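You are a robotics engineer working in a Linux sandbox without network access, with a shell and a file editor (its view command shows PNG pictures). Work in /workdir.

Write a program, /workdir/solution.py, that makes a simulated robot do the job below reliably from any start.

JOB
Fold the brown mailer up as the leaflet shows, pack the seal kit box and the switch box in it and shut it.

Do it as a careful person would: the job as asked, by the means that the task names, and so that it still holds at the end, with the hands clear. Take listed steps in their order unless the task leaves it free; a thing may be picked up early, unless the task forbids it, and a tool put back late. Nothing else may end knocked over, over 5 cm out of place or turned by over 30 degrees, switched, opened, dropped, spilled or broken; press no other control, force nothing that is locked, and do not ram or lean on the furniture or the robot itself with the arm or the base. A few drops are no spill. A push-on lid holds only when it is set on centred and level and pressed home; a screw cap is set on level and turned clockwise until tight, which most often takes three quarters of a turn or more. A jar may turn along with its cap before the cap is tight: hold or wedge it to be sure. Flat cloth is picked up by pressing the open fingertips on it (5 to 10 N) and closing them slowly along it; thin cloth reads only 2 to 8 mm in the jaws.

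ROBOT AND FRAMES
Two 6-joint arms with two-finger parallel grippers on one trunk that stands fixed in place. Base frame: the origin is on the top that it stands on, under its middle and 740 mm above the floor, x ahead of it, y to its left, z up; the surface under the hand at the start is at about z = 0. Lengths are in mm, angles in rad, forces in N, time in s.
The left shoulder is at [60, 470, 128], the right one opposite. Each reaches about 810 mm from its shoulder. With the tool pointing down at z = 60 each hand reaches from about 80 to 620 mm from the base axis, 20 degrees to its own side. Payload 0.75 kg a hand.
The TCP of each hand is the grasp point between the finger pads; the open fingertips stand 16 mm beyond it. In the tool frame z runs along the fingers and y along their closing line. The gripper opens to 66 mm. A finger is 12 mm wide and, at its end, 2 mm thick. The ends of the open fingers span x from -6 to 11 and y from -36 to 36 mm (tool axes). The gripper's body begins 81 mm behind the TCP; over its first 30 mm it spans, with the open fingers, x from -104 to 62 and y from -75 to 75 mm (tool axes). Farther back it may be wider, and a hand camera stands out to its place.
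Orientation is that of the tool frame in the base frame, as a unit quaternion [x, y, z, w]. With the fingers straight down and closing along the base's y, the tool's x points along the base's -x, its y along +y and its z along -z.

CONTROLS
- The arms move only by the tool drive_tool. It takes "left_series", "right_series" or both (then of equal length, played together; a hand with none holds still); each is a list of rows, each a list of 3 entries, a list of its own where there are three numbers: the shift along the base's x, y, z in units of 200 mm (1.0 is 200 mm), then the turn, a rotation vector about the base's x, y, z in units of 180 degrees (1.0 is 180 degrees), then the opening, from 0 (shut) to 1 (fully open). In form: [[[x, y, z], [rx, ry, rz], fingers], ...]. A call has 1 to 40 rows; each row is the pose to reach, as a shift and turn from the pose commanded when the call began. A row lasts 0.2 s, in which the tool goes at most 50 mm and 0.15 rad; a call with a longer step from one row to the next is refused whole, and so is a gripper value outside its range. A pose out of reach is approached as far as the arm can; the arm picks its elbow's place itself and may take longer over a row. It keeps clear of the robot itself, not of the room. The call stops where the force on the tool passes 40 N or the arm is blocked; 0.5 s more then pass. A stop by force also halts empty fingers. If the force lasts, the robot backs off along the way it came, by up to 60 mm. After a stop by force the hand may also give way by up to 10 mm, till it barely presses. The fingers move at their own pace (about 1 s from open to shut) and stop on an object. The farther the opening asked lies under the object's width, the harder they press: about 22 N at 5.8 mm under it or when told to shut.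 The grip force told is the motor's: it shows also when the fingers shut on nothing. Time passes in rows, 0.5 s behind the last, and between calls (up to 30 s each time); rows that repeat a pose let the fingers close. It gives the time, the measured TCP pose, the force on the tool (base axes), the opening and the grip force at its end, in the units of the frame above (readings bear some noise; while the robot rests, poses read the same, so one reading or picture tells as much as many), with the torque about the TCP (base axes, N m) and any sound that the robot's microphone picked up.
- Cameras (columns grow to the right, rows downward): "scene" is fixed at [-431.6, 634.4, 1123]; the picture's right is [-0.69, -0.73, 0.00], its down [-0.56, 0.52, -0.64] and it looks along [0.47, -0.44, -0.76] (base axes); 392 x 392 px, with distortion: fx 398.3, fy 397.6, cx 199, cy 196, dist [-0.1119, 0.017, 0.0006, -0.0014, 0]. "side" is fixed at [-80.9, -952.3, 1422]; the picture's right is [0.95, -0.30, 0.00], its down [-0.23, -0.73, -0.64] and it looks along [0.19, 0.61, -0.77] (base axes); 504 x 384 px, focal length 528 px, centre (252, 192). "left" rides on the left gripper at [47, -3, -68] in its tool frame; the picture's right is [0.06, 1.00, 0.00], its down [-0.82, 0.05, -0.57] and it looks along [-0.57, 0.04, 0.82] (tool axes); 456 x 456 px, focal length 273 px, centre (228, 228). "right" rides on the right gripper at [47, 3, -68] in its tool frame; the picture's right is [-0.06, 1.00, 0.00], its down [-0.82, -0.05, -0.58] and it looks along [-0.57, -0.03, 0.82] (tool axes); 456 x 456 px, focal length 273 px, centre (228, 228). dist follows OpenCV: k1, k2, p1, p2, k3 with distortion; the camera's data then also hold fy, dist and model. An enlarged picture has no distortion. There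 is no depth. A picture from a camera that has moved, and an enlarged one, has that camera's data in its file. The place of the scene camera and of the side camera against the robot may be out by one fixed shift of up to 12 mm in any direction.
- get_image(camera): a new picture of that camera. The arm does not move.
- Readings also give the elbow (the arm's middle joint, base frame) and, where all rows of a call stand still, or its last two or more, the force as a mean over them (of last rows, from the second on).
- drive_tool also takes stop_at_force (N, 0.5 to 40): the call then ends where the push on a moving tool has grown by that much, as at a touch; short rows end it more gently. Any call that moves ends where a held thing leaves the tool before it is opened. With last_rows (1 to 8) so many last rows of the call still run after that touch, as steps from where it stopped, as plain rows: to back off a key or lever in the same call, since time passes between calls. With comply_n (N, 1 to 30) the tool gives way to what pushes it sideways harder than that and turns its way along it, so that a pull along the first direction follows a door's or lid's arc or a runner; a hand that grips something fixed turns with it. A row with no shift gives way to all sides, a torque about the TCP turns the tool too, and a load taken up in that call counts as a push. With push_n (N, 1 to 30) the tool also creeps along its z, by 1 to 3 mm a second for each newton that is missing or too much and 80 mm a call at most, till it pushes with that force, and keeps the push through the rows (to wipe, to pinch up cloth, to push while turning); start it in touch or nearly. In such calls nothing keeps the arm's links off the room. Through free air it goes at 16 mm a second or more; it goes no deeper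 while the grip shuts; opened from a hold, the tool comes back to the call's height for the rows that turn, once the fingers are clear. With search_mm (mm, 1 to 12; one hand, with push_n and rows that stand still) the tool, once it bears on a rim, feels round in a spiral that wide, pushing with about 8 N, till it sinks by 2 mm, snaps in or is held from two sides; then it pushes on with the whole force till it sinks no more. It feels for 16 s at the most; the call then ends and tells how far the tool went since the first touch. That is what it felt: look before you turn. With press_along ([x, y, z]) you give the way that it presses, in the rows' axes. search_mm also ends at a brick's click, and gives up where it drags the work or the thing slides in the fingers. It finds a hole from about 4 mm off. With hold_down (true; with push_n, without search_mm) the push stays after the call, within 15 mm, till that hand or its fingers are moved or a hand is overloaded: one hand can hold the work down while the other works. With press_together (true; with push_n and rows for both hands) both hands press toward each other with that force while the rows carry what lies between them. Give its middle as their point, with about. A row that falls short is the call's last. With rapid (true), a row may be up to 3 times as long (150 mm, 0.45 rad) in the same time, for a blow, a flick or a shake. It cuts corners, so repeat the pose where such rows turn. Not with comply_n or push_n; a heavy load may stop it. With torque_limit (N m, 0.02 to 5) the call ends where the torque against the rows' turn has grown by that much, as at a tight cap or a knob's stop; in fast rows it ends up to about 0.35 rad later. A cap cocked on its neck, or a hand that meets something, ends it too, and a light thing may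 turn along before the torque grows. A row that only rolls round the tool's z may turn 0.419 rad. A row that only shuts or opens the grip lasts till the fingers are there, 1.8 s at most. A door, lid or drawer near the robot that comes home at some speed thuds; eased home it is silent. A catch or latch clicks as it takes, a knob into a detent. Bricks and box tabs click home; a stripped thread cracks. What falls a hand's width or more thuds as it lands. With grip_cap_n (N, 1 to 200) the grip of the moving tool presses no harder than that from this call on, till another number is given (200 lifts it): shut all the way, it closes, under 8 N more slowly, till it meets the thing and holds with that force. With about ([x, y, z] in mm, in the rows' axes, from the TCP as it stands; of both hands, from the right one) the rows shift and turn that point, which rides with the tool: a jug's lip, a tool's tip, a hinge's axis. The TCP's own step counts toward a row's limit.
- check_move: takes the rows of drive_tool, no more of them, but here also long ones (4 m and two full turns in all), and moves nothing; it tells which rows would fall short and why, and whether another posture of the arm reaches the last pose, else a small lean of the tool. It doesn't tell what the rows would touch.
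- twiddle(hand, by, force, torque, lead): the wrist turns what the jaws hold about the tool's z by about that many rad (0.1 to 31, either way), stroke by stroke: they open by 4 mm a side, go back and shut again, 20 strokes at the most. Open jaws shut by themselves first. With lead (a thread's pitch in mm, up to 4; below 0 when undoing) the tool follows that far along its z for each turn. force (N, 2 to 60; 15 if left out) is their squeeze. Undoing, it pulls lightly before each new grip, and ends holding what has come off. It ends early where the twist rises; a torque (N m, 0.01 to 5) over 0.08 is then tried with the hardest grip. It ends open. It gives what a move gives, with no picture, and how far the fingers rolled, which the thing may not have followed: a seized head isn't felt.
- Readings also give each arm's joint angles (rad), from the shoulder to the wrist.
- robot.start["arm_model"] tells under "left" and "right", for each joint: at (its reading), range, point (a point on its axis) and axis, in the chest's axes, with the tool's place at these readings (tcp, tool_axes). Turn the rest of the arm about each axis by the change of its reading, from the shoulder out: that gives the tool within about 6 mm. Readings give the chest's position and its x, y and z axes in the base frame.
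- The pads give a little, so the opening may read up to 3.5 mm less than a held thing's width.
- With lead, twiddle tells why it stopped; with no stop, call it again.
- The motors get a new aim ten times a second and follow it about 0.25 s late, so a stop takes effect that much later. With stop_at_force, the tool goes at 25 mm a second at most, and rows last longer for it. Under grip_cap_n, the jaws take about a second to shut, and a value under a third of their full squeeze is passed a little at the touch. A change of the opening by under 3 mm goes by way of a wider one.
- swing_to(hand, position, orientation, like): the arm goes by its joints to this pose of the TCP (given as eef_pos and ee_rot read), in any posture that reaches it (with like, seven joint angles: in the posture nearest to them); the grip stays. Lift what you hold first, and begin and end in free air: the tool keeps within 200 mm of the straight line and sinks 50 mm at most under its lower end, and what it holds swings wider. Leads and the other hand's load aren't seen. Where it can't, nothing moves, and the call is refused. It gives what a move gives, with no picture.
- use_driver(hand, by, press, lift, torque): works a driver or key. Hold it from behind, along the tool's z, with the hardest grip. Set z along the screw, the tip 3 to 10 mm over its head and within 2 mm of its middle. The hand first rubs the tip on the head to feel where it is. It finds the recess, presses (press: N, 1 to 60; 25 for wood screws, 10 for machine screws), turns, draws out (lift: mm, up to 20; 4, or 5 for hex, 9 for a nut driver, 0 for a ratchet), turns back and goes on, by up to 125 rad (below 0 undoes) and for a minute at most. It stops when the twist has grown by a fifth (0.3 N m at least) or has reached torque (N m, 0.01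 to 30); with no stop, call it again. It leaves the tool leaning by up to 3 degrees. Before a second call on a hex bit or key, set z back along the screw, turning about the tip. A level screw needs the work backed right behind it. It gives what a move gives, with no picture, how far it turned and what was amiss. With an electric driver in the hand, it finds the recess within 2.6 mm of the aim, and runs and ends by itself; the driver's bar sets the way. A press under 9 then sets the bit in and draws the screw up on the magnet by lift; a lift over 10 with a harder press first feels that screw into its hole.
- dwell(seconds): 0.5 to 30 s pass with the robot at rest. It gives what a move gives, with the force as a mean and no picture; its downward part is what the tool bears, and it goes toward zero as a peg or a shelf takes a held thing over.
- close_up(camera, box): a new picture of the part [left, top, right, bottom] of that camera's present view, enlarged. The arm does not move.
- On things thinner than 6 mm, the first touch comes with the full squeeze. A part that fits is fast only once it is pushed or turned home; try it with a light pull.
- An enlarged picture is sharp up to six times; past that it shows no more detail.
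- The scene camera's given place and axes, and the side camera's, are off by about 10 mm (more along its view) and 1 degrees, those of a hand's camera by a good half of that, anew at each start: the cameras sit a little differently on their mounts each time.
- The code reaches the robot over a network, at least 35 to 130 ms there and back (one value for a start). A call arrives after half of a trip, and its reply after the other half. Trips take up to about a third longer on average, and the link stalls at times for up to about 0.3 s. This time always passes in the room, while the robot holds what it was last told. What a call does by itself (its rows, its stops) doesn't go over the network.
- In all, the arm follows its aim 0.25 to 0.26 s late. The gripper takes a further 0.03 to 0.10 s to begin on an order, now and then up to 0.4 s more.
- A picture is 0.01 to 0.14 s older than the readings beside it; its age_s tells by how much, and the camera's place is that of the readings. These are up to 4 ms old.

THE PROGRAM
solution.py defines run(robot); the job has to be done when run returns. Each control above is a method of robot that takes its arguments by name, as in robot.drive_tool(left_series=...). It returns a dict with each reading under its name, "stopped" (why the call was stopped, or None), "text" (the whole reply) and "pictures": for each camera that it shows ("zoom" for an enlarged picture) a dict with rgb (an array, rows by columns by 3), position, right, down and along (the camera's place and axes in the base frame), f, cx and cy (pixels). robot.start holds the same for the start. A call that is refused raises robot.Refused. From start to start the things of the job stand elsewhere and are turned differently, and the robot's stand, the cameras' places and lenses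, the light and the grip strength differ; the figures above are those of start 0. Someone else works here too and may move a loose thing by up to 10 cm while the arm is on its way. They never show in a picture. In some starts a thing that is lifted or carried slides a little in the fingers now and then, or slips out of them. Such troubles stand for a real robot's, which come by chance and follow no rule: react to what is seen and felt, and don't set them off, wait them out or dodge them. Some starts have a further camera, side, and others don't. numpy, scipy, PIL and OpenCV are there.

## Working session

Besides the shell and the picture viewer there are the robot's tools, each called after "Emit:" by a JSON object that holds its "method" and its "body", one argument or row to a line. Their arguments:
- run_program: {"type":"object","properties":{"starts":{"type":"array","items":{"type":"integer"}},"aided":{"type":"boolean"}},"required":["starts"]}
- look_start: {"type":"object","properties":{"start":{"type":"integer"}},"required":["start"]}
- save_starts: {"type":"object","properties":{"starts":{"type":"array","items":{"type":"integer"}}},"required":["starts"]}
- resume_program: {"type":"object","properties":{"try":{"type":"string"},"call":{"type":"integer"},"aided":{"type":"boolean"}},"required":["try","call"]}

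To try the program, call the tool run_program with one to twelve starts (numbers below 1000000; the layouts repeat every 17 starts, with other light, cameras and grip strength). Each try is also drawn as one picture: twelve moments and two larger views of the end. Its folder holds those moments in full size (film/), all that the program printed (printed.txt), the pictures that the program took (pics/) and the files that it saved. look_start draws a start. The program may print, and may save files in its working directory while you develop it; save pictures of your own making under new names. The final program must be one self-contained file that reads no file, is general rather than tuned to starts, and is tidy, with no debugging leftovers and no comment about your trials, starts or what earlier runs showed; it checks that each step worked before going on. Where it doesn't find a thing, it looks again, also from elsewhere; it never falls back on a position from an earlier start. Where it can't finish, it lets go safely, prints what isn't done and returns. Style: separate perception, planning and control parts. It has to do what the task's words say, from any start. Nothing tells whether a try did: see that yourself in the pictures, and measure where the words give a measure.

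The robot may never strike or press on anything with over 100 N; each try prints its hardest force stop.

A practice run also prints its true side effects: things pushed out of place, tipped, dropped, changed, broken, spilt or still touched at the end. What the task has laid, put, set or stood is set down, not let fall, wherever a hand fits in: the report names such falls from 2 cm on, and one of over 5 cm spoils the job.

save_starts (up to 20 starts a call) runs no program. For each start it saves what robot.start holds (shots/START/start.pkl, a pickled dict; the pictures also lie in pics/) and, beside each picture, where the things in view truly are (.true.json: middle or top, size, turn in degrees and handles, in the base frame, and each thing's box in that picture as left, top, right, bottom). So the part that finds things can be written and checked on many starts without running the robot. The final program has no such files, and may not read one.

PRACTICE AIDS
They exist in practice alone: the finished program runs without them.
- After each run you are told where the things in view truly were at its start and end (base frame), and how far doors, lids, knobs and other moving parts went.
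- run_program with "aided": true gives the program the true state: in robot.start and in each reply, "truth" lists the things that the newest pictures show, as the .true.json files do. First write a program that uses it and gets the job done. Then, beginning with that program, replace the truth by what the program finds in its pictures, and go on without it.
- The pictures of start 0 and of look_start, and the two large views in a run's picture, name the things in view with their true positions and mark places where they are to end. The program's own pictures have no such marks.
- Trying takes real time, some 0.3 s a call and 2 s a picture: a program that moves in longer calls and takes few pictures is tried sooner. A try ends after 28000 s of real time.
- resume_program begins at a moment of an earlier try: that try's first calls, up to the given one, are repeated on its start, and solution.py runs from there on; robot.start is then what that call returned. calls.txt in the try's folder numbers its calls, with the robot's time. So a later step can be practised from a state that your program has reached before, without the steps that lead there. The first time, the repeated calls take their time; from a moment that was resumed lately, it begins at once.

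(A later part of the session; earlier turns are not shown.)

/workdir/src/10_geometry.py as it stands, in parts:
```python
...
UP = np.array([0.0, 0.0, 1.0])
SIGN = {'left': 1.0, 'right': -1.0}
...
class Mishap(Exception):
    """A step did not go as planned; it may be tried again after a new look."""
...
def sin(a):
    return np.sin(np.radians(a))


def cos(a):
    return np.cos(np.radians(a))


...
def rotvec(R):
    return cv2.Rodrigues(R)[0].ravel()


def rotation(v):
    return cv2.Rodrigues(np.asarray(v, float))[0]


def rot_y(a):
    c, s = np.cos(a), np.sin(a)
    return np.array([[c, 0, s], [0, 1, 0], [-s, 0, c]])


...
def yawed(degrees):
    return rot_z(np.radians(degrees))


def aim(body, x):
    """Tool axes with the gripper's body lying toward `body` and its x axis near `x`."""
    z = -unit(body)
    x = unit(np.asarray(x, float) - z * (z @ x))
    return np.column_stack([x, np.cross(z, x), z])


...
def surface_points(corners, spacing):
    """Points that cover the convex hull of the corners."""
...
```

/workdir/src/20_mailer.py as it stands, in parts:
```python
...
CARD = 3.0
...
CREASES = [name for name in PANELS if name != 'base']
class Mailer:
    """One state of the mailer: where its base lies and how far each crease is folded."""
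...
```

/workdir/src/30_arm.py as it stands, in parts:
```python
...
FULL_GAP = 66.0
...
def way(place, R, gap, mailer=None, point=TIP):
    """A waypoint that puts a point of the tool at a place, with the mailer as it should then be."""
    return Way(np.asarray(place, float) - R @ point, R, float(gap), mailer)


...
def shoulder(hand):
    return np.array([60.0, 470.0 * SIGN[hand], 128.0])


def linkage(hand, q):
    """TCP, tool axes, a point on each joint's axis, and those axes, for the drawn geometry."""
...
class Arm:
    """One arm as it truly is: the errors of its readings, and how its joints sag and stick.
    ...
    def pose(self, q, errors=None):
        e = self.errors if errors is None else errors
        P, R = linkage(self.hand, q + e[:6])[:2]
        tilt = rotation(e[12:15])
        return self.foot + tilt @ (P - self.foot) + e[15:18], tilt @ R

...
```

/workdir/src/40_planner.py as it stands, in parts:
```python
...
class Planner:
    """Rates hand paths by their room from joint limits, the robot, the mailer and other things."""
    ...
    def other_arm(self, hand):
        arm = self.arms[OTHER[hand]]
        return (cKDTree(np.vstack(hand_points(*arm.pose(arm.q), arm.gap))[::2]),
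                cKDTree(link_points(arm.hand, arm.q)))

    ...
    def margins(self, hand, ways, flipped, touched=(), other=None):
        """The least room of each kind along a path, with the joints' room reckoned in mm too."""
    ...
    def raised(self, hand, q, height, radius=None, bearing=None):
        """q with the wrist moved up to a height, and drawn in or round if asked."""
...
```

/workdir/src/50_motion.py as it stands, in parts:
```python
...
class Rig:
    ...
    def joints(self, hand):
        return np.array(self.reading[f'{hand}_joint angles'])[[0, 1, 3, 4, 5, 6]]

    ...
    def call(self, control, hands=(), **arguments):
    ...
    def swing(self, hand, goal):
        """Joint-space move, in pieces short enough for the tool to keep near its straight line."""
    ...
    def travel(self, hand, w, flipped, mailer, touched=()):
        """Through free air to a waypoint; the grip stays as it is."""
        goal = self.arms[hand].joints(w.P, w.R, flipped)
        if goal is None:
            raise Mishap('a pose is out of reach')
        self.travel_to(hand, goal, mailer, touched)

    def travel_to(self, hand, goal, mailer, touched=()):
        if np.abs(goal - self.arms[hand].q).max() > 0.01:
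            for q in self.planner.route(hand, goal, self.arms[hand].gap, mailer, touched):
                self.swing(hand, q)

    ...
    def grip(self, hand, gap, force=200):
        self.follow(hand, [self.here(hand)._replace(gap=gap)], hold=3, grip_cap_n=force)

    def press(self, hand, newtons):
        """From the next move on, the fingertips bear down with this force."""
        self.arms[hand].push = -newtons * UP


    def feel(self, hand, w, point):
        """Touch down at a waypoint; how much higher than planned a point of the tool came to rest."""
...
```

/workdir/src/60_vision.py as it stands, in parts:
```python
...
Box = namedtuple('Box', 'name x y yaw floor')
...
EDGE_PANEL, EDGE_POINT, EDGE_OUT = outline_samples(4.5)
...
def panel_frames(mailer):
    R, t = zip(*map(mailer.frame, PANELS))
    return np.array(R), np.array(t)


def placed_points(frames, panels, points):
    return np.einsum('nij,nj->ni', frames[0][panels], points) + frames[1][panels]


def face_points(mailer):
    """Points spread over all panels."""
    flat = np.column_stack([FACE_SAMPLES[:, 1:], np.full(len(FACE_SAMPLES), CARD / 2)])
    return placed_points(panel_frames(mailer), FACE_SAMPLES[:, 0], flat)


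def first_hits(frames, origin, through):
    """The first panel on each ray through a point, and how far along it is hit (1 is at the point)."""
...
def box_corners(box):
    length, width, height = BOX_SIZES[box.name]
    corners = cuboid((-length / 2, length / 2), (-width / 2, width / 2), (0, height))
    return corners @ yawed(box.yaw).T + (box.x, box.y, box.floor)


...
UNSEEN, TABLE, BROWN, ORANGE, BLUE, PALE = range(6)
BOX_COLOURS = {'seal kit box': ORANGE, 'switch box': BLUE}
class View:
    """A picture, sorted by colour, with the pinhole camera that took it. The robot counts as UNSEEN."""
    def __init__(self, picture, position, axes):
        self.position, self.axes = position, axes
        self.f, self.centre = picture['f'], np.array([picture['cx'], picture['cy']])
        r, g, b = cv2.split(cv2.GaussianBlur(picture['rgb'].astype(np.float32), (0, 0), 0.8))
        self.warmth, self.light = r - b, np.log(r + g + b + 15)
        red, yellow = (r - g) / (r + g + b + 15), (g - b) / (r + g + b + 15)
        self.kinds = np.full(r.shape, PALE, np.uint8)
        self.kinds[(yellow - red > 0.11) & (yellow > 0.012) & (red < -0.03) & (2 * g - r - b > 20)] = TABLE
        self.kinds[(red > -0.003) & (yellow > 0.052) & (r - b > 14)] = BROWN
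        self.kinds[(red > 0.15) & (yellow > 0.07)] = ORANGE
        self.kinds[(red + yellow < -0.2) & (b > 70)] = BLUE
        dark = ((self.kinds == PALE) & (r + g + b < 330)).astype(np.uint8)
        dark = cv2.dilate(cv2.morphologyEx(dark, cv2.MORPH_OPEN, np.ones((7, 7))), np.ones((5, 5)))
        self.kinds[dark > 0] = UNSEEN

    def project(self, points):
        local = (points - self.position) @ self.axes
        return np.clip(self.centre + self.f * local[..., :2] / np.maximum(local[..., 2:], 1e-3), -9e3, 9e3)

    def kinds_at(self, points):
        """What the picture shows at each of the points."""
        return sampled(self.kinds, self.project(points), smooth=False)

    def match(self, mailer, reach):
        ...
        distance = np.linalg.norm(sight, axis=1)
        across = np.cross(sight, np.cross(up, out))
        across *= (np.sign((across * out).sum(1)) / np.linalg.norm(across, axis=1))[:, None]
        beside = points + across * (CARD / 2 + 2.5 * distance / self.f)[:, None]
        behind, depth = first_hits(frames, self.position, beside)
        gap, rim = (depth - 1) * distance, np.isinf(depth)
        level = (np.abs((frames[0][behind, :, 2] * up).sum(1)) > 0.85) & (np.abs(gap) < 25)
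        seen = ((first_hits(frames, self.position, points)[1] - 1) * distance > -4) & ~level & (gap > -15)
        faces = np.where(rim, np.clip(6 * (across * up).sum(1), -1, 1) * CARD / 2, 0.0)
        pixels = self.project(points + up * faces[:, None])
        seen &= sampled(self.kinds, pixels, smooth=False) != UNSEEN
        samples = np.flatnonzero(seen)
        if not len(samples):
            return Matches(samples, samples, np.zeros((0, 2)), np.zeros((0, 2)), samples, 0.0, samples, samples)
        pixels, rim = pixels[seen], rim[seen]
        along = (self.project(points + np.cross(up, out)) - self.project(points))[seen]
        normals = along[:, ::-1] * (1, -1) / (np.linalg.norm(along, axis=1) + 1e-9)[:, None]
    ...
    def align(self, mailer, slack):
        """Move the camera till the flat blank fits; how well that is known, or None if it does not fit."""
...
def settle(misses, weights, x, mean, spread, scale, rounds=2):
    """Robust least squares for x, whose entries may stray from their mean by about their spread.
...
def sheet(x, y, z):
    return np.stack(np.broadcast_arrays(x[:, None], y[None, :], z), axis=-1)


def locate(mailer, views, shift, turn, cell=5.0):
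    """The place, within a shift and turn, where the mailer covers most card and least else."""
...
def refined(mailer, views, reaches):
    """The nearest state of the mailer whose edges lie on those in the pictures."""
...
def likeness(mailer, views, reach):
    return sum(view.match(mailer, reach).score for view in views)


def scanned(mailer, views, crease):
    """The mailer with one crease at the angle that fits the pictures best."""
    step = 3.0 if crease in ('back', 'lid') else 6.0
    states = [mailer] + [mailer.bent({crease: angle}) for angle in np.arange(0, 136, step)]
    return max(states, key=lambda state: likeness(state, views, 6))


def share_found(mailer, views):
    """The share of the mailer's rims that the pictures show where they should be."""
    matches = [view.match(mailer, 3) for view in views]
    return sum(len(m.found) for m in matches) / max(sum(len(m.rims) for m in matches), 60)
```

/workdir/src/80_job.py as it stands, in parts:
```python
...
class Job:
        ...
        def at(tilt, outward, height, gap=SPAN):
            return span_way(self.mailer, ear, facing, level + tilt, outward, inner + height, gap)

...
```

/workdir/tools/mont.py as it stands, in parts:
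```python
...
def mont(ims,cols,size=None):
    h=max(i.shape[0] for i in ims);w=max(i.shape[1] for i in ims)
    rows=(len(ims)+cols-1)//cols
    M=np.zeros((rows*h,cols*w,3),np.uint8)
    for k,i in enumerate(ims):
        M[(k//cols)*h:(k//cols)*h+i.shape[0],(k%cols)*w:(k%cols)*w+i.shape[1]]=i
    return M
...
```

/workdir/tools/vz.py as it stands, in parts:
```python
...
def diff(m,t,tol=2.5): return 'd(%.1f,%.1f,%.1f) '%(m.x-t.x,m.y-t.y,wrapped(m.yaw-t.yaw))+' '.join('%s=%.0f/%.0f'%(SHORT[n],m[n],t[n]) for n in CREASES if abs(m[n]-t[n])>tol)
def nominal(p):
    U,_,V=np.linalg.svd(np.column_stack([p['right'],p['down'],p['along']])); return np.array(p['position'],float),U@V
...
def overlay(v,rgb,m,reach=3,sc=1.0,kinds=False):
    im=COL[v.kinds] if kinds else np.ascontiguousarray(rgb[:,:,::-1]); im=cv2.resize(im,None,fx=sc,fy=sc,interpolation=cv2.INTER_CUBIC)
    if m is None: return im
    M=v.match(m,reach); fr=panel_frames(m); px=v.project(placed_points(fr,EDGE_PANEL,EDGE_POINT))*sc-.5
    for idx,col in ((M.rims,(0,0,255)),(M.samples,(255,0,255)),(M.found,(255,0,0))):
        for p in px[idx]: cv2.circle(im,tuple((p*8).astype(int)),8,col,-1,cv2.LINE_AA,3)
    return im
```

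View /workdir/view/a.png

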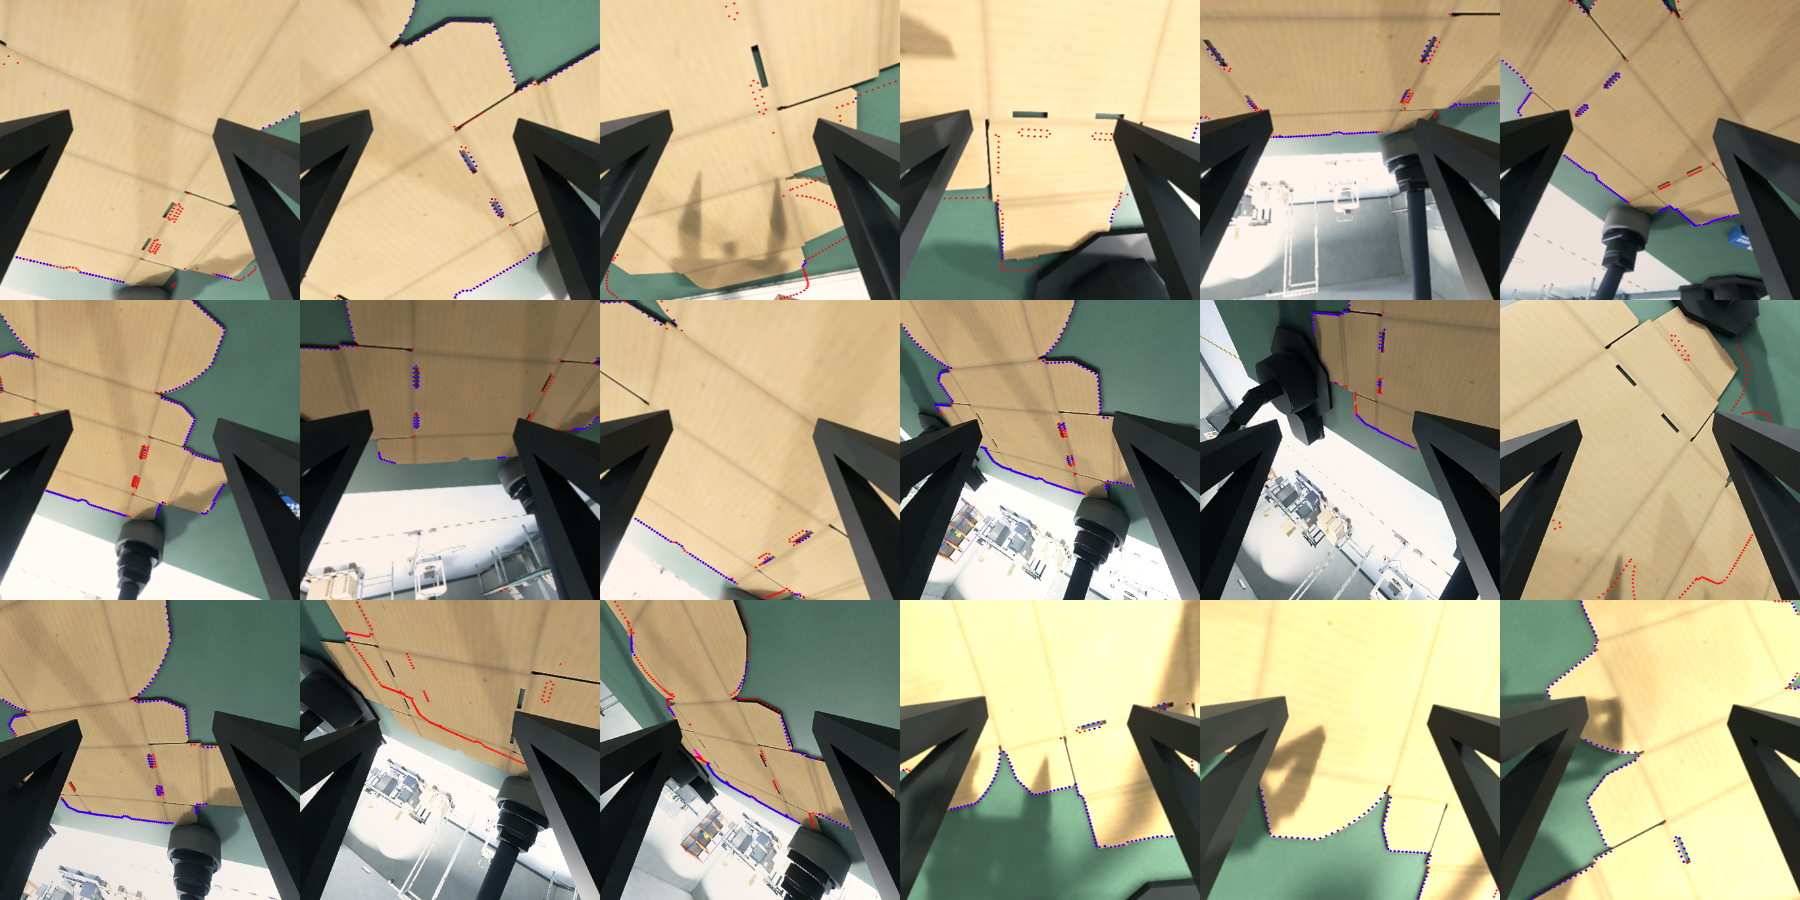

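```bash
cd /workdir; python - <<'E'
s=open('src/60_vision.py').read()
s=s.replace("faces = np.where(rim, np.clip(6 * (across * up).sum(1), -1, 1) * CARD / 2, 0.0)","faces = -np.sign((sight * up).sum(1)) * np.where((sight * out).sum(1) < 0, CARD / 6, CARD / 2)")
s+='''

def fitted(guesses, views, doubtful):
    """The state of the mailer that the pictures show, sought from the best of some guesses."""
    def improved(state, creases):
        state = refined(locate(state, views, 120, 33), views, (10, 6))
        for crease in creases:
            state = scanned(state, views, crease)
        return refined(state, views, (6, 4, 3, 3))

    best = None
    for guess, creases in [(guess, doubtful) for guess in guesses] + [(None, CREASES)] * 2:
        state = improved(guess or best, creases)
        best = max(best or state, state, key=lambda state: likeness(state, views, 4))
        if share_found(best, views) > 0.8:
            break
    return best
'''
open('src/60_vision.py','w').write(s)
E
cat > tools/t14.py <<'E'
exec(open('/workdir/tools/vz.py').read())
def load(run):
    s=int(run.split('start')[-1]); st=pickle.load(open(f'shots/{s}/start.pkl','rb')); mounts={}; fixed={}
    for h in SIGN:
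        P,R=linkage(h,np.array(st[h+'_joint angles'])[[0,1,3,4,5,6]])[:2]; t,A=nominal(st['pictures'][h]); mounts[h]=(R.T@(t-P),R.T@A)
    for f in sorted(glob.glob(run+'/look_*.pkl')):
        D=pickle.load(open(f,'rb')); T=Mailer(*D['truth']); G=Mailer(*D['guess']); V=[]
        for c,p in D['pics']:
            if c in SIGN:
                a=Arm(c); e=a.errors=D['errors'][c]; P,R=a.pose(D['q'][c]); V.append(View(p,P+R@(mounts[c][0]+e[9:12]),R@rotation(e[6:9])@mounts[c][1]))
            else:
                if c not in fixed:
                    v=View(p,*nominal(p)); I=v.align(T,12); fixed[c]=(v.position,v.axes)
                    if I is None: print('align failed',c)
                V.append(View(p,*fixed[c]))
        yield f,D,T,G,V
if __name__=='__main__':
  ims=[]
  for run in sys.argv[1:]:
    for f,D,T,G,V in load(run):
        t0=time.time(); dbt=[n for n in CREASES if abs(G[n]-T[n])>8]; m=fitted([G],V,dbt)
        print(f[5:-4],diff(m,T),'share %.2f/%.2f'%(share_found(m,V),share_found(T,V)),len(dbt),'%.1fs'%(time.time()-t0))
    ims+=[overlay(v,p['rgb'],m) for v,(c,p) in zip(V,D['pics'])]
  cv2.imwrite('view/a.png',mont(ims,4))
E
python tools/t14.py runs/027_start4 runs/027_start8 runs/027_start11
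```

```text
027_start4/look_006 d(-0.1,-0.1,-0.0)  share 0.90/0.91 0 0.6s
027_start4/look_048 d(-0.0,0.1,-0.1)  share 0.85/0.85 0 0.6s
027_start4/look_068 d(0.8,0.5,-0.1)  share 0.74/0.74 0 21.5s
027_start4/look_096 d(0.3,0.4,-0.1)  share 0.76/0.75 0 23.8s
027_start4/look_116 d(0.0,0.4,-0.1)  share 0.74/0.74 0 24.2s
027_start4/look_132 d(-0.1,0.6,-0.1) ri=-3/-0 share 0.79/0.79 0 16.5s
027_start4/look_148 d(0.0,0.2,-0.1)  share 0.79/0.79 0 13.7s
027_start4/look_163 d(-0.2,0.6,-0.2) ri=-4/-0 share 0.77/0.76 1 11.7s
027_start4/look_178 d(-0.1,0.5,-0.2)  share 0.81/0.81 1 0.7s
027_start8/look_006 d(0.5,-0.3,0.0)  share 0.87/0.87 0 0.3s
027_start8/look_042 d(1.3,0.8,-0.0)  share 0.89/0.88 0 0.3s
027_start8/look_062 d(0.1,0.6,0.2)  share 0.78/0.78 0 11.5s
027_start8/look_090 d(-0.5,0.3,0.1) tu=2/-1 rw=3/0 share 0.80/0.80 0 11.1s
027_start8/look_111 d(-0.6,0.2,-0.0) tu=2/-1 lw=3/0 lbe=-1/3 rw=4/0 share 0.80/0.81 0 5.7s
027_start8/look_127 d(-0.9,-0.6,0.0) rfe=0/3 share 0.84/0.83 0 0.4s
027_start8/look_143 d(-0.8,-0.2,0.0) rfe=-0/3 share 0.85/0.83 0 0.4s
027_start8/look_158 d(-0.6,0.0,0.0) rfe=-1/3 share 0.87/0.88 0 0.4s
027_start8/look_173 d(-1.0,-0.6,0.1)  share 0.87/0.87 1 0.7s
align failed scene
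027_start11/look_006 d(0.7,-0.8,0.1)  share 0.80/0.80 0 12.3s
027_start11/look_048 d(0.4,-0.6,0.1) fr=-3/0 share 0.77/0.77 0 13.6s
027_start11/look_069 d(0.6,0.8,0.2)  share 0.71/0.69 0 10.6s
027_start11/look_097 d(0.2,0.4,0.2) li=-3/1 share 0.74/0.73 0 11.3s
027_start11/look_117 d(-0.4,0.6,-0.2) fr=88/84 share 0.71/0.72 0 11.5s
027_start11/look_133 d(-0.5,0.7,0.1)  share 0.82/0.80 0 0.4s
027_start11/look_149 d(-0.9,0.4,0.0)  share 0.83/0.83 0 0.4s
027_start11/look_164 d(-0.4,0.5,0.0)  share 0.83/0.83 1 0.6s
027_start11/look_179 d(-0.1,0.6,0.1)  share 0.78/0.78 1 11.2s
```

View /workdir/view/a.png

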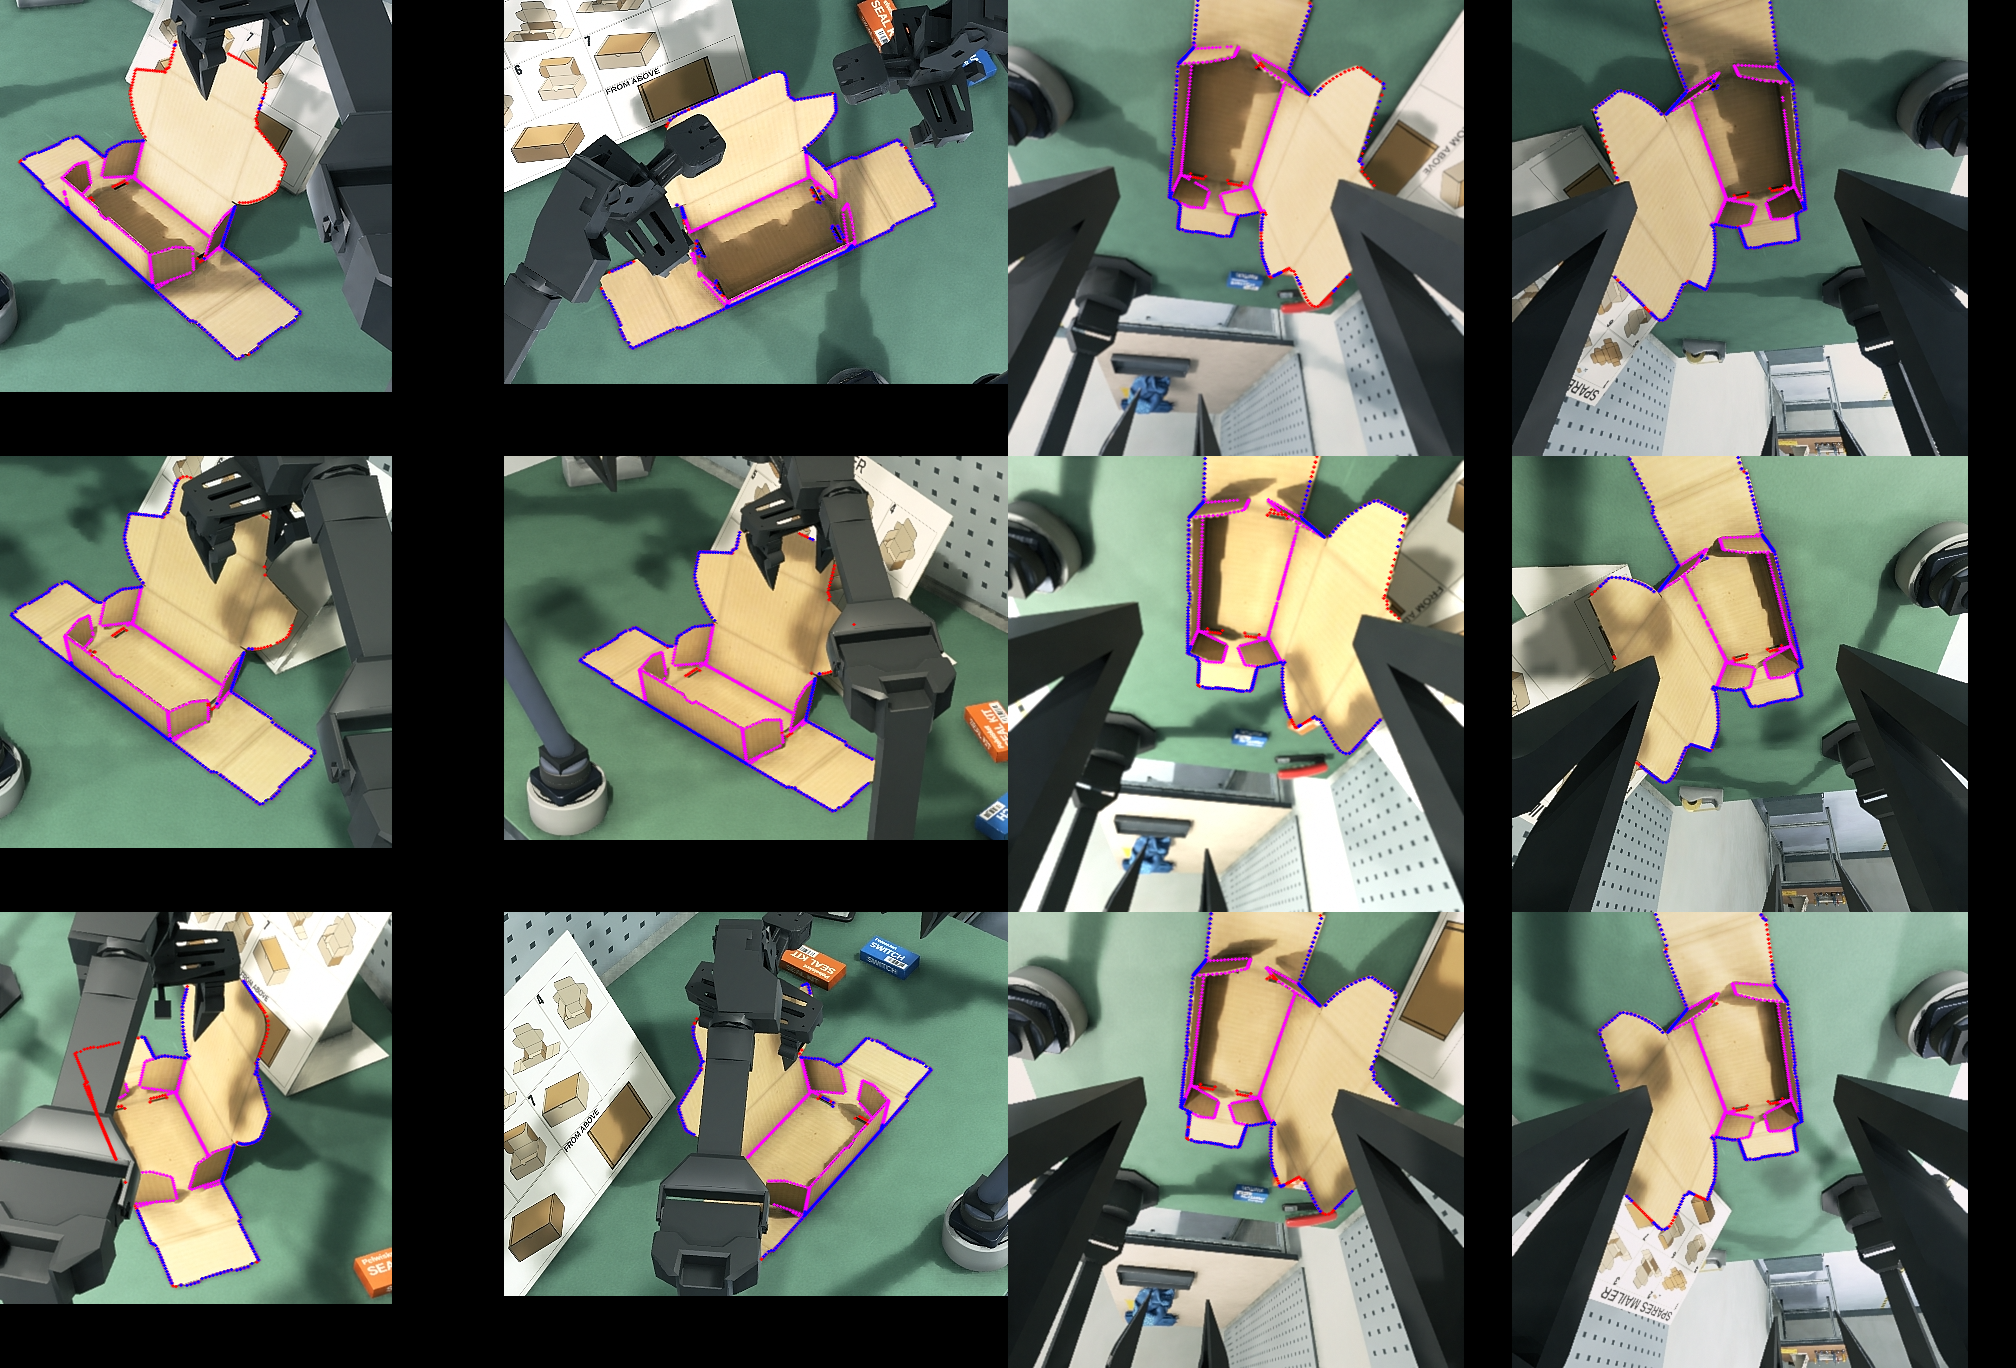

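```bash
cd /workdir; python - <<'E'
import pickle,numpy as np
D=pickle.load(open('runs/027_start4/look_178.pkl','rb')); p=D['pics'][0][1]['rgb']
for x,y in [(200,150),(170,110),(250,170),(160,30),(300,130),(330,60),(60,160)]: print((x,y),p[y-2:y+3,x-2:x+3].reshape(-1,3).mean(0).round())
p=D['pics'][1][1]['rgb']
for x,y in [(200,130),(30,100),(100,10)]: print((x,y),p[y-2:y+3,x-2:x+3].reshape(-1,3).mean(0).round())
p=D['pics'][2][1]['rgb']
for x,y in [(340,130),(430,80),(440,170)]: print((x,y),p[y-2:y+3,x-2:x+3].reshape(-1,3).mean(0).round())
D=pickle.load(open('runs/027_start11/look_179.pkl','rb')); p=D['pics'][0][1]['rgb']
for x,y in [(95,150),(70,230),(330,60),(300,140)]: print((x,y),p[y-2:y+3,x-2:x+3].reshape(-1,3).mean(0).round())
p=D['pics'][2][1]['rgb']
for x,y in [(430,150),(250,200)]: print((x,y),p[y-2:y+3,x-2:x+3].reshape(-1,3).mean(0).round())
D=pickle.load(open('runs/027_start8/look_173.pkl','rb')); p=D['pics'][2][1]['rgb']
for x,y in [(350,90),(430,80),(230,120)]: print((x,y),p[y-2:y+3,x-2:x+3].reshape(-1,3).mean(0).round())
E
```

```text
(200, 150) [246. 229. 194.]
(170, 110) [246. 227. 191.]
(250, 170) [245. 229. 194.]
(160, 30) [184. 180. 170.]
(300, 130) [185. 186. 180.]
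(330, 60) [ 98. 107. 113.]
(60, 160) [235. 213. 171.]
(200, 130) [37. 45. 48.]
(30, 100) [255. 255. 255.]
(100, 10) [185. 178. 164.]
(340, 130) [241. 220. 183.]
(430, 80) [241. 231. 223.]
(440, 170) [203. 188. 169.]
(95, 150) [124. 127. 122.]
(70, 230) [208. 208. 200.]
(330, 60) [254. 254. 250.]
(300, 140) [203. 200. 180.]
(430, 150) [207. 203. 187.]
(250, 200) [137. 104.  64.]
(350, 90) [255. 251. 183.]
(430, 80) [210. 206. 182.]
(230, 120) [255. 233. 160.]
```

```bash
cd /workdir; python - <<'E'
s=open('src/60_vision.py').read()
s=s.replace("self.kinds[(red > -0.003) & (yellow > 0.052) & (r - b > 14)] = BROWN","self.kinds[(red > -0.003) & (yellow > 0.04) & (red + yellow > 0.06) & (r - b > 14)] = BROWN")
s=s.replace("(r + g + b < 330)","(r + g + b < 390)")
s=s.replace("if share_found(best, views) > 0.8:","if share_found(best, views) > 0.68:")
s+='''

def outline_of(view, box):
    """The box as the camera would see it, from 0 to 1."""
    picture = np.zeros(view.kinds.shape, np.uint8)
    corners = np.round((view.project(box_corners(box)) - 0.5) * 16).astype(np.int32)
    cv2.fillConvexPoly(picture, cv2.convexHull(corners), 255, cv2.LINE_AA, 4)
    return picture.astype(np.float32) / 255


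def spot_box(name, views, cells, floor):
    """The cell over which the pictures show most of a box's colour, if any does."""
    kinds = np.array([view.kinds_at(cells + (floor + 18) * UP) for view in views])
    share = (kinds == BOX_COLOURS[name]).sum(0) / ((kinds != UNSEEN).sum(0) + 0.5)
    share = cv2.GaussianBlur(share.astype(np.float32), (0, 0), 20 / np.linalg.norm(cells[1, 0] - cells[0, 0]))
    x, y, _ = cells[np.unravel_index(share.argmax(), share.shape)]
    return Box(name, x, y, 0.0, floor) if share.max() > 0.06 else None


def fit_box(guess, view):
    """The box whose outline best covers what is neither table nor card near the guess, or None."""
    votes = np.array([0, -1, -1, -1, -1, 0.7], np.float32)
    votes[BOX_COLOURS[guess.name]] = 1
    votes = votes[view.kinds]

    def cover(box):
        return float((outline_of(view, box) * votes).sum())

    box = max((guess._replace(yaw=yaw) for yaw in range(0, 180, 10)), key=cover)
    for step in (8, 8, 4, 4, 2, 2, 1, 0.5):
        box = max((box._replace(x=box.x + step * i, y=box.y + step * j, yaw=box.yaw + step * k)
                   for i, j, k in product((0, -1, 1), repeat=3)), key=cover)
    return box if cover(box) > 0.55 * outline_of(view, box).sum() else None


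class Table:
    """The table top and what stands on it, carved out of pictures: space is empty where table shows through it."""
    CELL, TALLEST = 10.0, 290.0
    CELLS = sheet(np.arange(-400, 850, CELL), np.arange(-850, 850, CELL), 0.0)

    def __init__(self, views, blank):
        empty = self.shows_table(views, self.CELLS) | self.near(face_points(blank), 25)
        self.top = np.zeros(empty.shape, np.uint8)
        solid = cv2.morphologyEx(empty.astype(np.uint8), cv2.MORPH_OPEN, np.ones((5, 5)))
        cv2.fillConvexPoly(self.top, cv2.convexHull(cv2.findNonZero(solid)), 1)
        robot = self.near([shoulder(hand) for hand in SIGN], 170) | self.near([(0, 0, 0)], 70)
        standing = cv2.morphologyEx((self.top & ~empty & ~robot).astype(np.uint8), cv2.MORPH_OPEN, np.ones((3, 3))) > 0
        self.heights = np.zeros(empty.shape)
        for z in np.arange(self.CELL, self.TALLEST + 1, self.CELL):
            self.heights[standing] = z
            if standing.any():
                standing[standing] = ~self.shows_table(views, self.CELLS[standing] + z * UP)
        self.boxes, self.distances = {}, None
        self.update()

    @staticmethod
    def shows_table(views, points):
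        return sum(view.kinds_at(points) == TABLE for view in views) > (len(views) > 12)

    def near(self, points, distance):
        return cKDTree(np.array(points)[:, :2]).query(self.CELLS[..., :2])[0] < distance

    def under(self, box, margin):
        return self.near(surface_points(box_corners(box), 8), margin)

    def note(self, box):
        """A loose box lies here now."""
        if box.name not in self.boxes:
            self.heights[self.under(box, 35) & (self.heights < 100)] = 0
        self.boxes[box.name] = box
        self.update()

    def update(self):
        heights = self.heights.copy()
        for box in self.boxes.values():
            heights[self.under(box, 3)] = box_corners(box)[:, 2].max()
        levels = np.arange(0, self.TALLEST + 100, self.CELL)
        self.distances = distance_transform_edt(levels >= heights[..., None]).astype(np.float32) * self.CELL

    def index(self, points):
        return ((points - self.CELLS[0, 0]) / self.CELL).T

    def room(self, points):
        """The least distance from the points to a thing on the table."""
        distances = map_coordinates(self.distances, self.index(points), order=1, mode='nearest')
        return distances.min() - self.CELL / 2 - 0.5 * np.count_nonzero(distances < 2)

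    def carries(self, points):
        """Whether the table top lies under all the points."""
        return map_coordinates(self.top, self.index(points)[:2], order=0).all()
'''
open('src/60_vision.py','w').write(s)
E
cat > src/65_eyes.py <<'E'


CAMERA_IN_TOOL = np.array([47.0, 0.0, -68.0])
ARM_ERROR_SPREAD = np.array([0.03, 0.01, 0.01, 0.05, 0.05, 0.05] + [0.01] * 3 + [6] * 3 + [0.005] * 3 + [6, 6, 2])


def camera_of(picture):
    axes = np.column_stack([picture['right'], picture['down'], picture['along']])
    return np.array(picture['position'], float), Rotation.from_matrix(axes).as_matrix()


def view_way(target, distance, elevation, bearing, roll=0.0):
    """The hand's camera looks at a target past the open fingers."""
    body = np.array([cos(elevation) * cos(bearing), cos(elevation) * sin(bearing), sin(elevation)])
    R = aim(body, -UP) @ yawed(roll) @ rot_y(np.radians(24))
    return way(np.asarray(target) + distance * body, R, FULL_GAP, None, CAMERA_IN_TOOL)


class Eyes:
    """Takes the pictures, and knows where each camera truly is."""

    def __init__(self, rig):
        self.rig, self.planner = rig, rig.planner
        pictures = rig.robot.start['pictures']
        self.whole = {name: pictures[name] for name in ('scene', 'side') if name in pictures}
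        self.fixed = {name: camera_of(picture) for name, picture in self.whole.items()}
        self.mounts = {}
        for hand in SIGN:
            (P, R), (position, axes) = linkage(hand, rig.joints(hand))[:2], camera_of(pictures[hand])
            self.mounts[hand] = (R.T @ (position - P), R.T @ axes)

    def hand_camera(self, hand, q, errors):
        (P, R), (offset, axes) = self.rig.arms[hand].pose(q, errors), self.mounts[hand]
        return P + R @ (offset + errors[9:12]), R @ rotation(errors[6:9]) @ axes

    def hand_view(self, hand):
        self.rig.call('dwell', seconds=0.6)
        self.rig.call('get_image', camera=hand)
        camera = self.hand_camera(hand, self.rig.joints(hand), self.rig.arms[hand].errors)
        return View(self.rig.reading['pictures'][hand], *camera)

    def fixed_view(self, name, points=None):
        """An enlarged picture of some points, or of all that the camera sees."""
        whole = self.whole[name]
        size = np.array(whole['rgb'].shape[1::-1])
        low, high = np.zeros(2), size
        if points is not None:
            pixels = View(whole, *self.fixed[name]).project(points)
            low, high = np.clip(pixels.min(0) - 20, 0, size - 60), np.clip(pixels.max(0) + 20, 60, size)
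        self.rig.call('close_up', camera=name, box=[int(edge) for edge in (*low, *high)])
        return View(self.rig.reading['pictures']['zoom'], *self.fixed[name])

    def watch(self, hand, ways, mailer):
        """A picture from the first of the waypoints that the hand has room for."""
        other = self.planner.other_arm(hand)
        rooms = [min(25, *self.planner.margins(hand, [w._replace(mailer=mailer)], False, (), other).values())
                 for w in ways]
        if max(rooms) < 5:
            raise Mishap(f'the {hand} hand has no room to look')
        self.rig.open(hand)
        self.rig.travel(hand, ways[int(np.argmax(rooms))], False, mailer)
        return self.hand_view(hand)

    def survey(self, turn):
        """Pictures of the whole table, with both hands high above it."""
        views = []
        for bearing in (1.1 + turn, 0.1 + turn):
            for hand in SIGN:
                self.rig.open(hand)
                self.rig.rise(hand, bearing)
            views += [self.hand_view(hand) for hand in SIGN]
            views += [self.fixed_view(name) for name in self.fixed]
        return views

    def calibration_postures(self, hand, blank, count):
        """Postures, as unlike as can be, from which the hand's camera sees much of the blank's outline."""
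        arm, other = self.rig.arms[hand], self.planner.other_arm(hand)
        outline = placed_points(panel_frames(blank), EDGE_PANEL, EDGE_POINT)
        outline = outline[np.isinf(first_hits(panel_frames(blank), blank.at(0, 0, 900), outline + 4 * EDGE_OUT @ blank.axes.T)[1])]
        random, postures = np.random.default_rng(0), []
        for _ in range(2500):
            u, v, *pose = random.uniform((-40, -120, 230, 45, 0, -180), (230, 120, 400, 88, 360, 180))
            w = view_way(blank.at(u, v, 0), *pose)
            q = arm.joints(w.P, w.R, False)
            if q is None or abs(q[3]) > 1.7 or not 0.6 < q[2] < 2.4:
                continue
            position, axes = self.hand_camera(hand, q, arm.errors)
            x, y, z = ((outline - position) @ axes).T
            shown = np.count_nonzero((np.abs(x) < 0.8 * z) & (y > -0.8 * z) & (y < 0.7 * z - 1.3 * np.minimum(np.abs(x), 0.6 * z)))
            if shown > 210 and min(self.planner.margins(hand, [w], False, (), other).values()) > 35:
                postures.append(q)
        if len(postures) < count:
            raise Mishap(f'the {hand} hand cannot look at the blank')
        chosen, left = [arm.q], np.array(postures)
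        for _ in range(count):
            spacing = np.min([np.linalg.norm((left - q) * (2, 2, 2, 1, 1, 0.6), axis=1) for q in chosen], axis=0)
            chosen.append(left[spacing.argmax()])
        tour = [chosen.pop(0)]
        while chosen:
            tour.append(chosen.pop(int(np.argmin([np.abs(q - tour[-1]).max() for q in chosen]))))
        return tour[1:]

    def solve_arms(self, shots, blank):
        """Set the arms' errors from the cameras' places relative to the blank; gives the blank's true place."""
        def errors(x, hand):
            return x[3:21] if hand == 'left' else x[21:]

        def misses(x):
            moved = Mailer(*x[:3])
            turn, out = blank.axes @ moved.axes.T, []
            for hand, q, view, whitening in shots:
                position, axes = self.hand_camera(hand, q, errors(x, hand))
                position = blank.at(0, 0, 0) + turn @ (position - moved.at(0, 0, 0))
                out.append(whitening @ np.r_[rotvec(view.axes @ (turn @ axes).T), view.position - position])
            return np.concatenate(out)

        mean = x = np.r_[blank.x, blank.y, blank.yaw, np.zeros(36)]
        for scale in (300, 60, 15, 6, 3):
            x, _ = settle(misses, np.full(6 * len(shots), scale ** 2), x, mean,
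                          np.r_[50, 50, 10, ARM_ERROR_SPREAD, ARM_ERROR_SPREAD], scale)
        if np.median(np.abs(misses(x))) > 2.5:
            raise Mishap('the pictures of the blank do not agree')
        for hand, arm in self.rig.arms.items():
            arm.errors = errors(x, hand)
        return Mailer(*x[:3])

    def calibrate(self, attempt):
        """Find the flat blank, and use it as a target to find the errors of arms and cameras."""
        views = self.survey(0.25 * attempt)
        blank = locate(Mailer(200, 0, 0), views, 450, 180, 8.0)
        self.planner.table = Table(views, blank)
        shots, views = [], []
        for hand in SIGN:
            for q in self.calibration_postures(hand, blank, 14):
                self.rig.travel_to(hand, q, None)
                view = self.hand_view(hand)
                views.append((hand, self.rig.joints(hand), view))
                information = view.align(blank, 20)
                if information is not None:
                    noise = np.linalg.inv(information) + np.diag([0.001 ** 2] * 3 + [0.3 ** 2] * 3)
                    shots.append((*views[-1], np.linalg.cholesky(np.linalg.inv(noise)).T))
            if sum(shot[0] == hand for shot in shots) < 8:
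                raise Mishap(f'the {hand} camera did not see the blank well')
            self.rig.rise(hand, 0.1)
        blank = self.solve_arms(shots, blank)
        for name in list(self.fixed):
            view = self.fixed_view(name, face_points(blank))
            if view.align(blank, 12) is None or np.linalg.norm(view.position - self.fixed[name][0]) > 50:
                del self.fixed[name]
            else:
                self.fixed[name] = (view.position, view.axes)
        for hand, q, view in views:
            view.position, view.axes = self.hand_camera(hand, q, self.rig.arms[hand].errors)
        views = [view for _, _, view in views] + self.survey(0.0)
        self.planner.table = Table(views, blank)
        return blank, views

    def mailer(self, guesses, doubtful=()):
        """The mailer as it is now; where the pictures are unclear, they are taken again from elsewhere."""
        guess, views = guesses[0], []
        points = face_points(guess)
        target = (*(points[:, :2].min(0) + points[:, :2].max(0)) / 2, 30.0)
        for bearings in ((100, 115, 85, 130, 70, 150), (135, 150, 70, 115, 100, 85)):
            for hand, s in SIGN.items():
                ways = [view_way(target, distance, elevation, s * bearing)
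                        for distance, elevation in ((430, 58), (430, 70), (380, 70)) for bearing in bearings]
                views.append(self.watch(hand, ways, guess))
            views += [self.fixed_view(name, points) for name in self.fixed]
            state = fitted(guesses, views, doubtful)
            if share_found(state, views) > 0.55:
                return state
        raise Mishap('the mailer is not where or how it should be')

    def box(self, guess, mailer):
        """A close look from above at a box that was seen or left at about this place; None if it is not there."""
        hand = 'left' if guess.y > 0 else 'right'
        side = np.degrees(np.arctan2(*(shoulder(hand)[:2] - (guess.x, guess.y))[::-1]))
        ways = [view_way((guess.x, guess.y, guess.floor), 300, elevation, side + turn)
                for elevation in (72, 60) for turn in (0, -30, 30, -60, 60)]
        view = self.watch(hand, ways, mailer)
        offsets = np.arange(-150, 150, 4.0)
        spot = spot_box(guess.name, [view], sheet(guess.x + offsets, guess.y + offsets, 0.0), guess.floor)
        return spot and fit_box(spot, view)
E
python - <<'E'
s=open('/workdir/src/50_motion.py').read()
s=s.replace('''    def press(self, hand, newtons):''','''    def open(self, hand):
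        if self.arms[hand].gap < FULL_GAP:
            self.grip(hand, FULL_GAP)

    def rise(self, hand, bearing):
        """Up out of everything's way, and round to a bearing from the shoulder (rad, inward)."""
        q = self.planner.raised(hand, self.arms[hand].q, 560)
        high = self.planner.raised(hand, q, 560, 260, bearing)
        for goal in (q, np.r_[high[:3], 0.0, np.pi - 0.1 - high[1] - high[2], 0.0]):
            if np.abs(goal - self.arms[hand].q).max() > 0.05:
                self.swing(hand, goal)

    def press(self, hand, newtons):''').replace("push = -newtons * UP\n\n\n","push = -newtons * UP\n\n")
open('/workdir/src/50_motion.py','w').write(s)
E
cat > tools/t15.py <<'E'
exec(open('/workdir/tools/vz.py').read())
PL=Planner({h:Arm(h) for h in SIGN})
for h in SIGN:
  for b in (1.1,0.1):
    q=PL.raised(h,np.array([0.3,0,1.4,0,1.8,0.3]),560,260,b); q=np.r_[q[:3],0,np.pi-.1-q[1]-q[2],0]; P,R,pts,_=linkage(h,q); print(h,q,P,R[:,2],R[:,0],pts[3])
w=view_way((285,0,30),430,58,100); print(w.P,w.R[:,2],w.R[:,0],Arm('left').joints(w.P,w.R,False))
E
python tools/t15.py
```

```text
left [ 1.1  -0.24  1.37  0.    1.91  0.  ] [186.98 220.52 361.3 ] [ 0.05 -0.09 -1.  ] [-0.45  0.89 -0.1 ] [177.93 238.29 560.  ]
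left [ 0.1  -0.24  1.37  0.    1.91  0.  ] [338.54 442.05 361.3 ] [ 0.1  -0.01 -1.  ] [-0.99  0.1  -0.1 ] [318.7  444.04 560.  ]
right [ 1.1  -0.24  1.37  0.    1.91  0.  ] [ 186.98 -220.52  361.3 ] [ 0.05  0.09 -1.  ] [-0.45 -0.89 -0.1 ] [ 177.93 -238.29  560.  ]
right [ 0.1  -0.24  1.37  0.    1.91  0.  ] [ 338.54 -442.05  361.3 ] [ 0.1   0.01 -1.  ] [-0.99 -0.1  -0.1 ] [ 318.7  -444.04  560.  ]
[255.16 169.25 333.86] [ 0.02 -0.14 -0.99] [-0.17  0.98 -0.14] [ 0.96 -0.03  1.25  0.06  1.79 -0.42]
```

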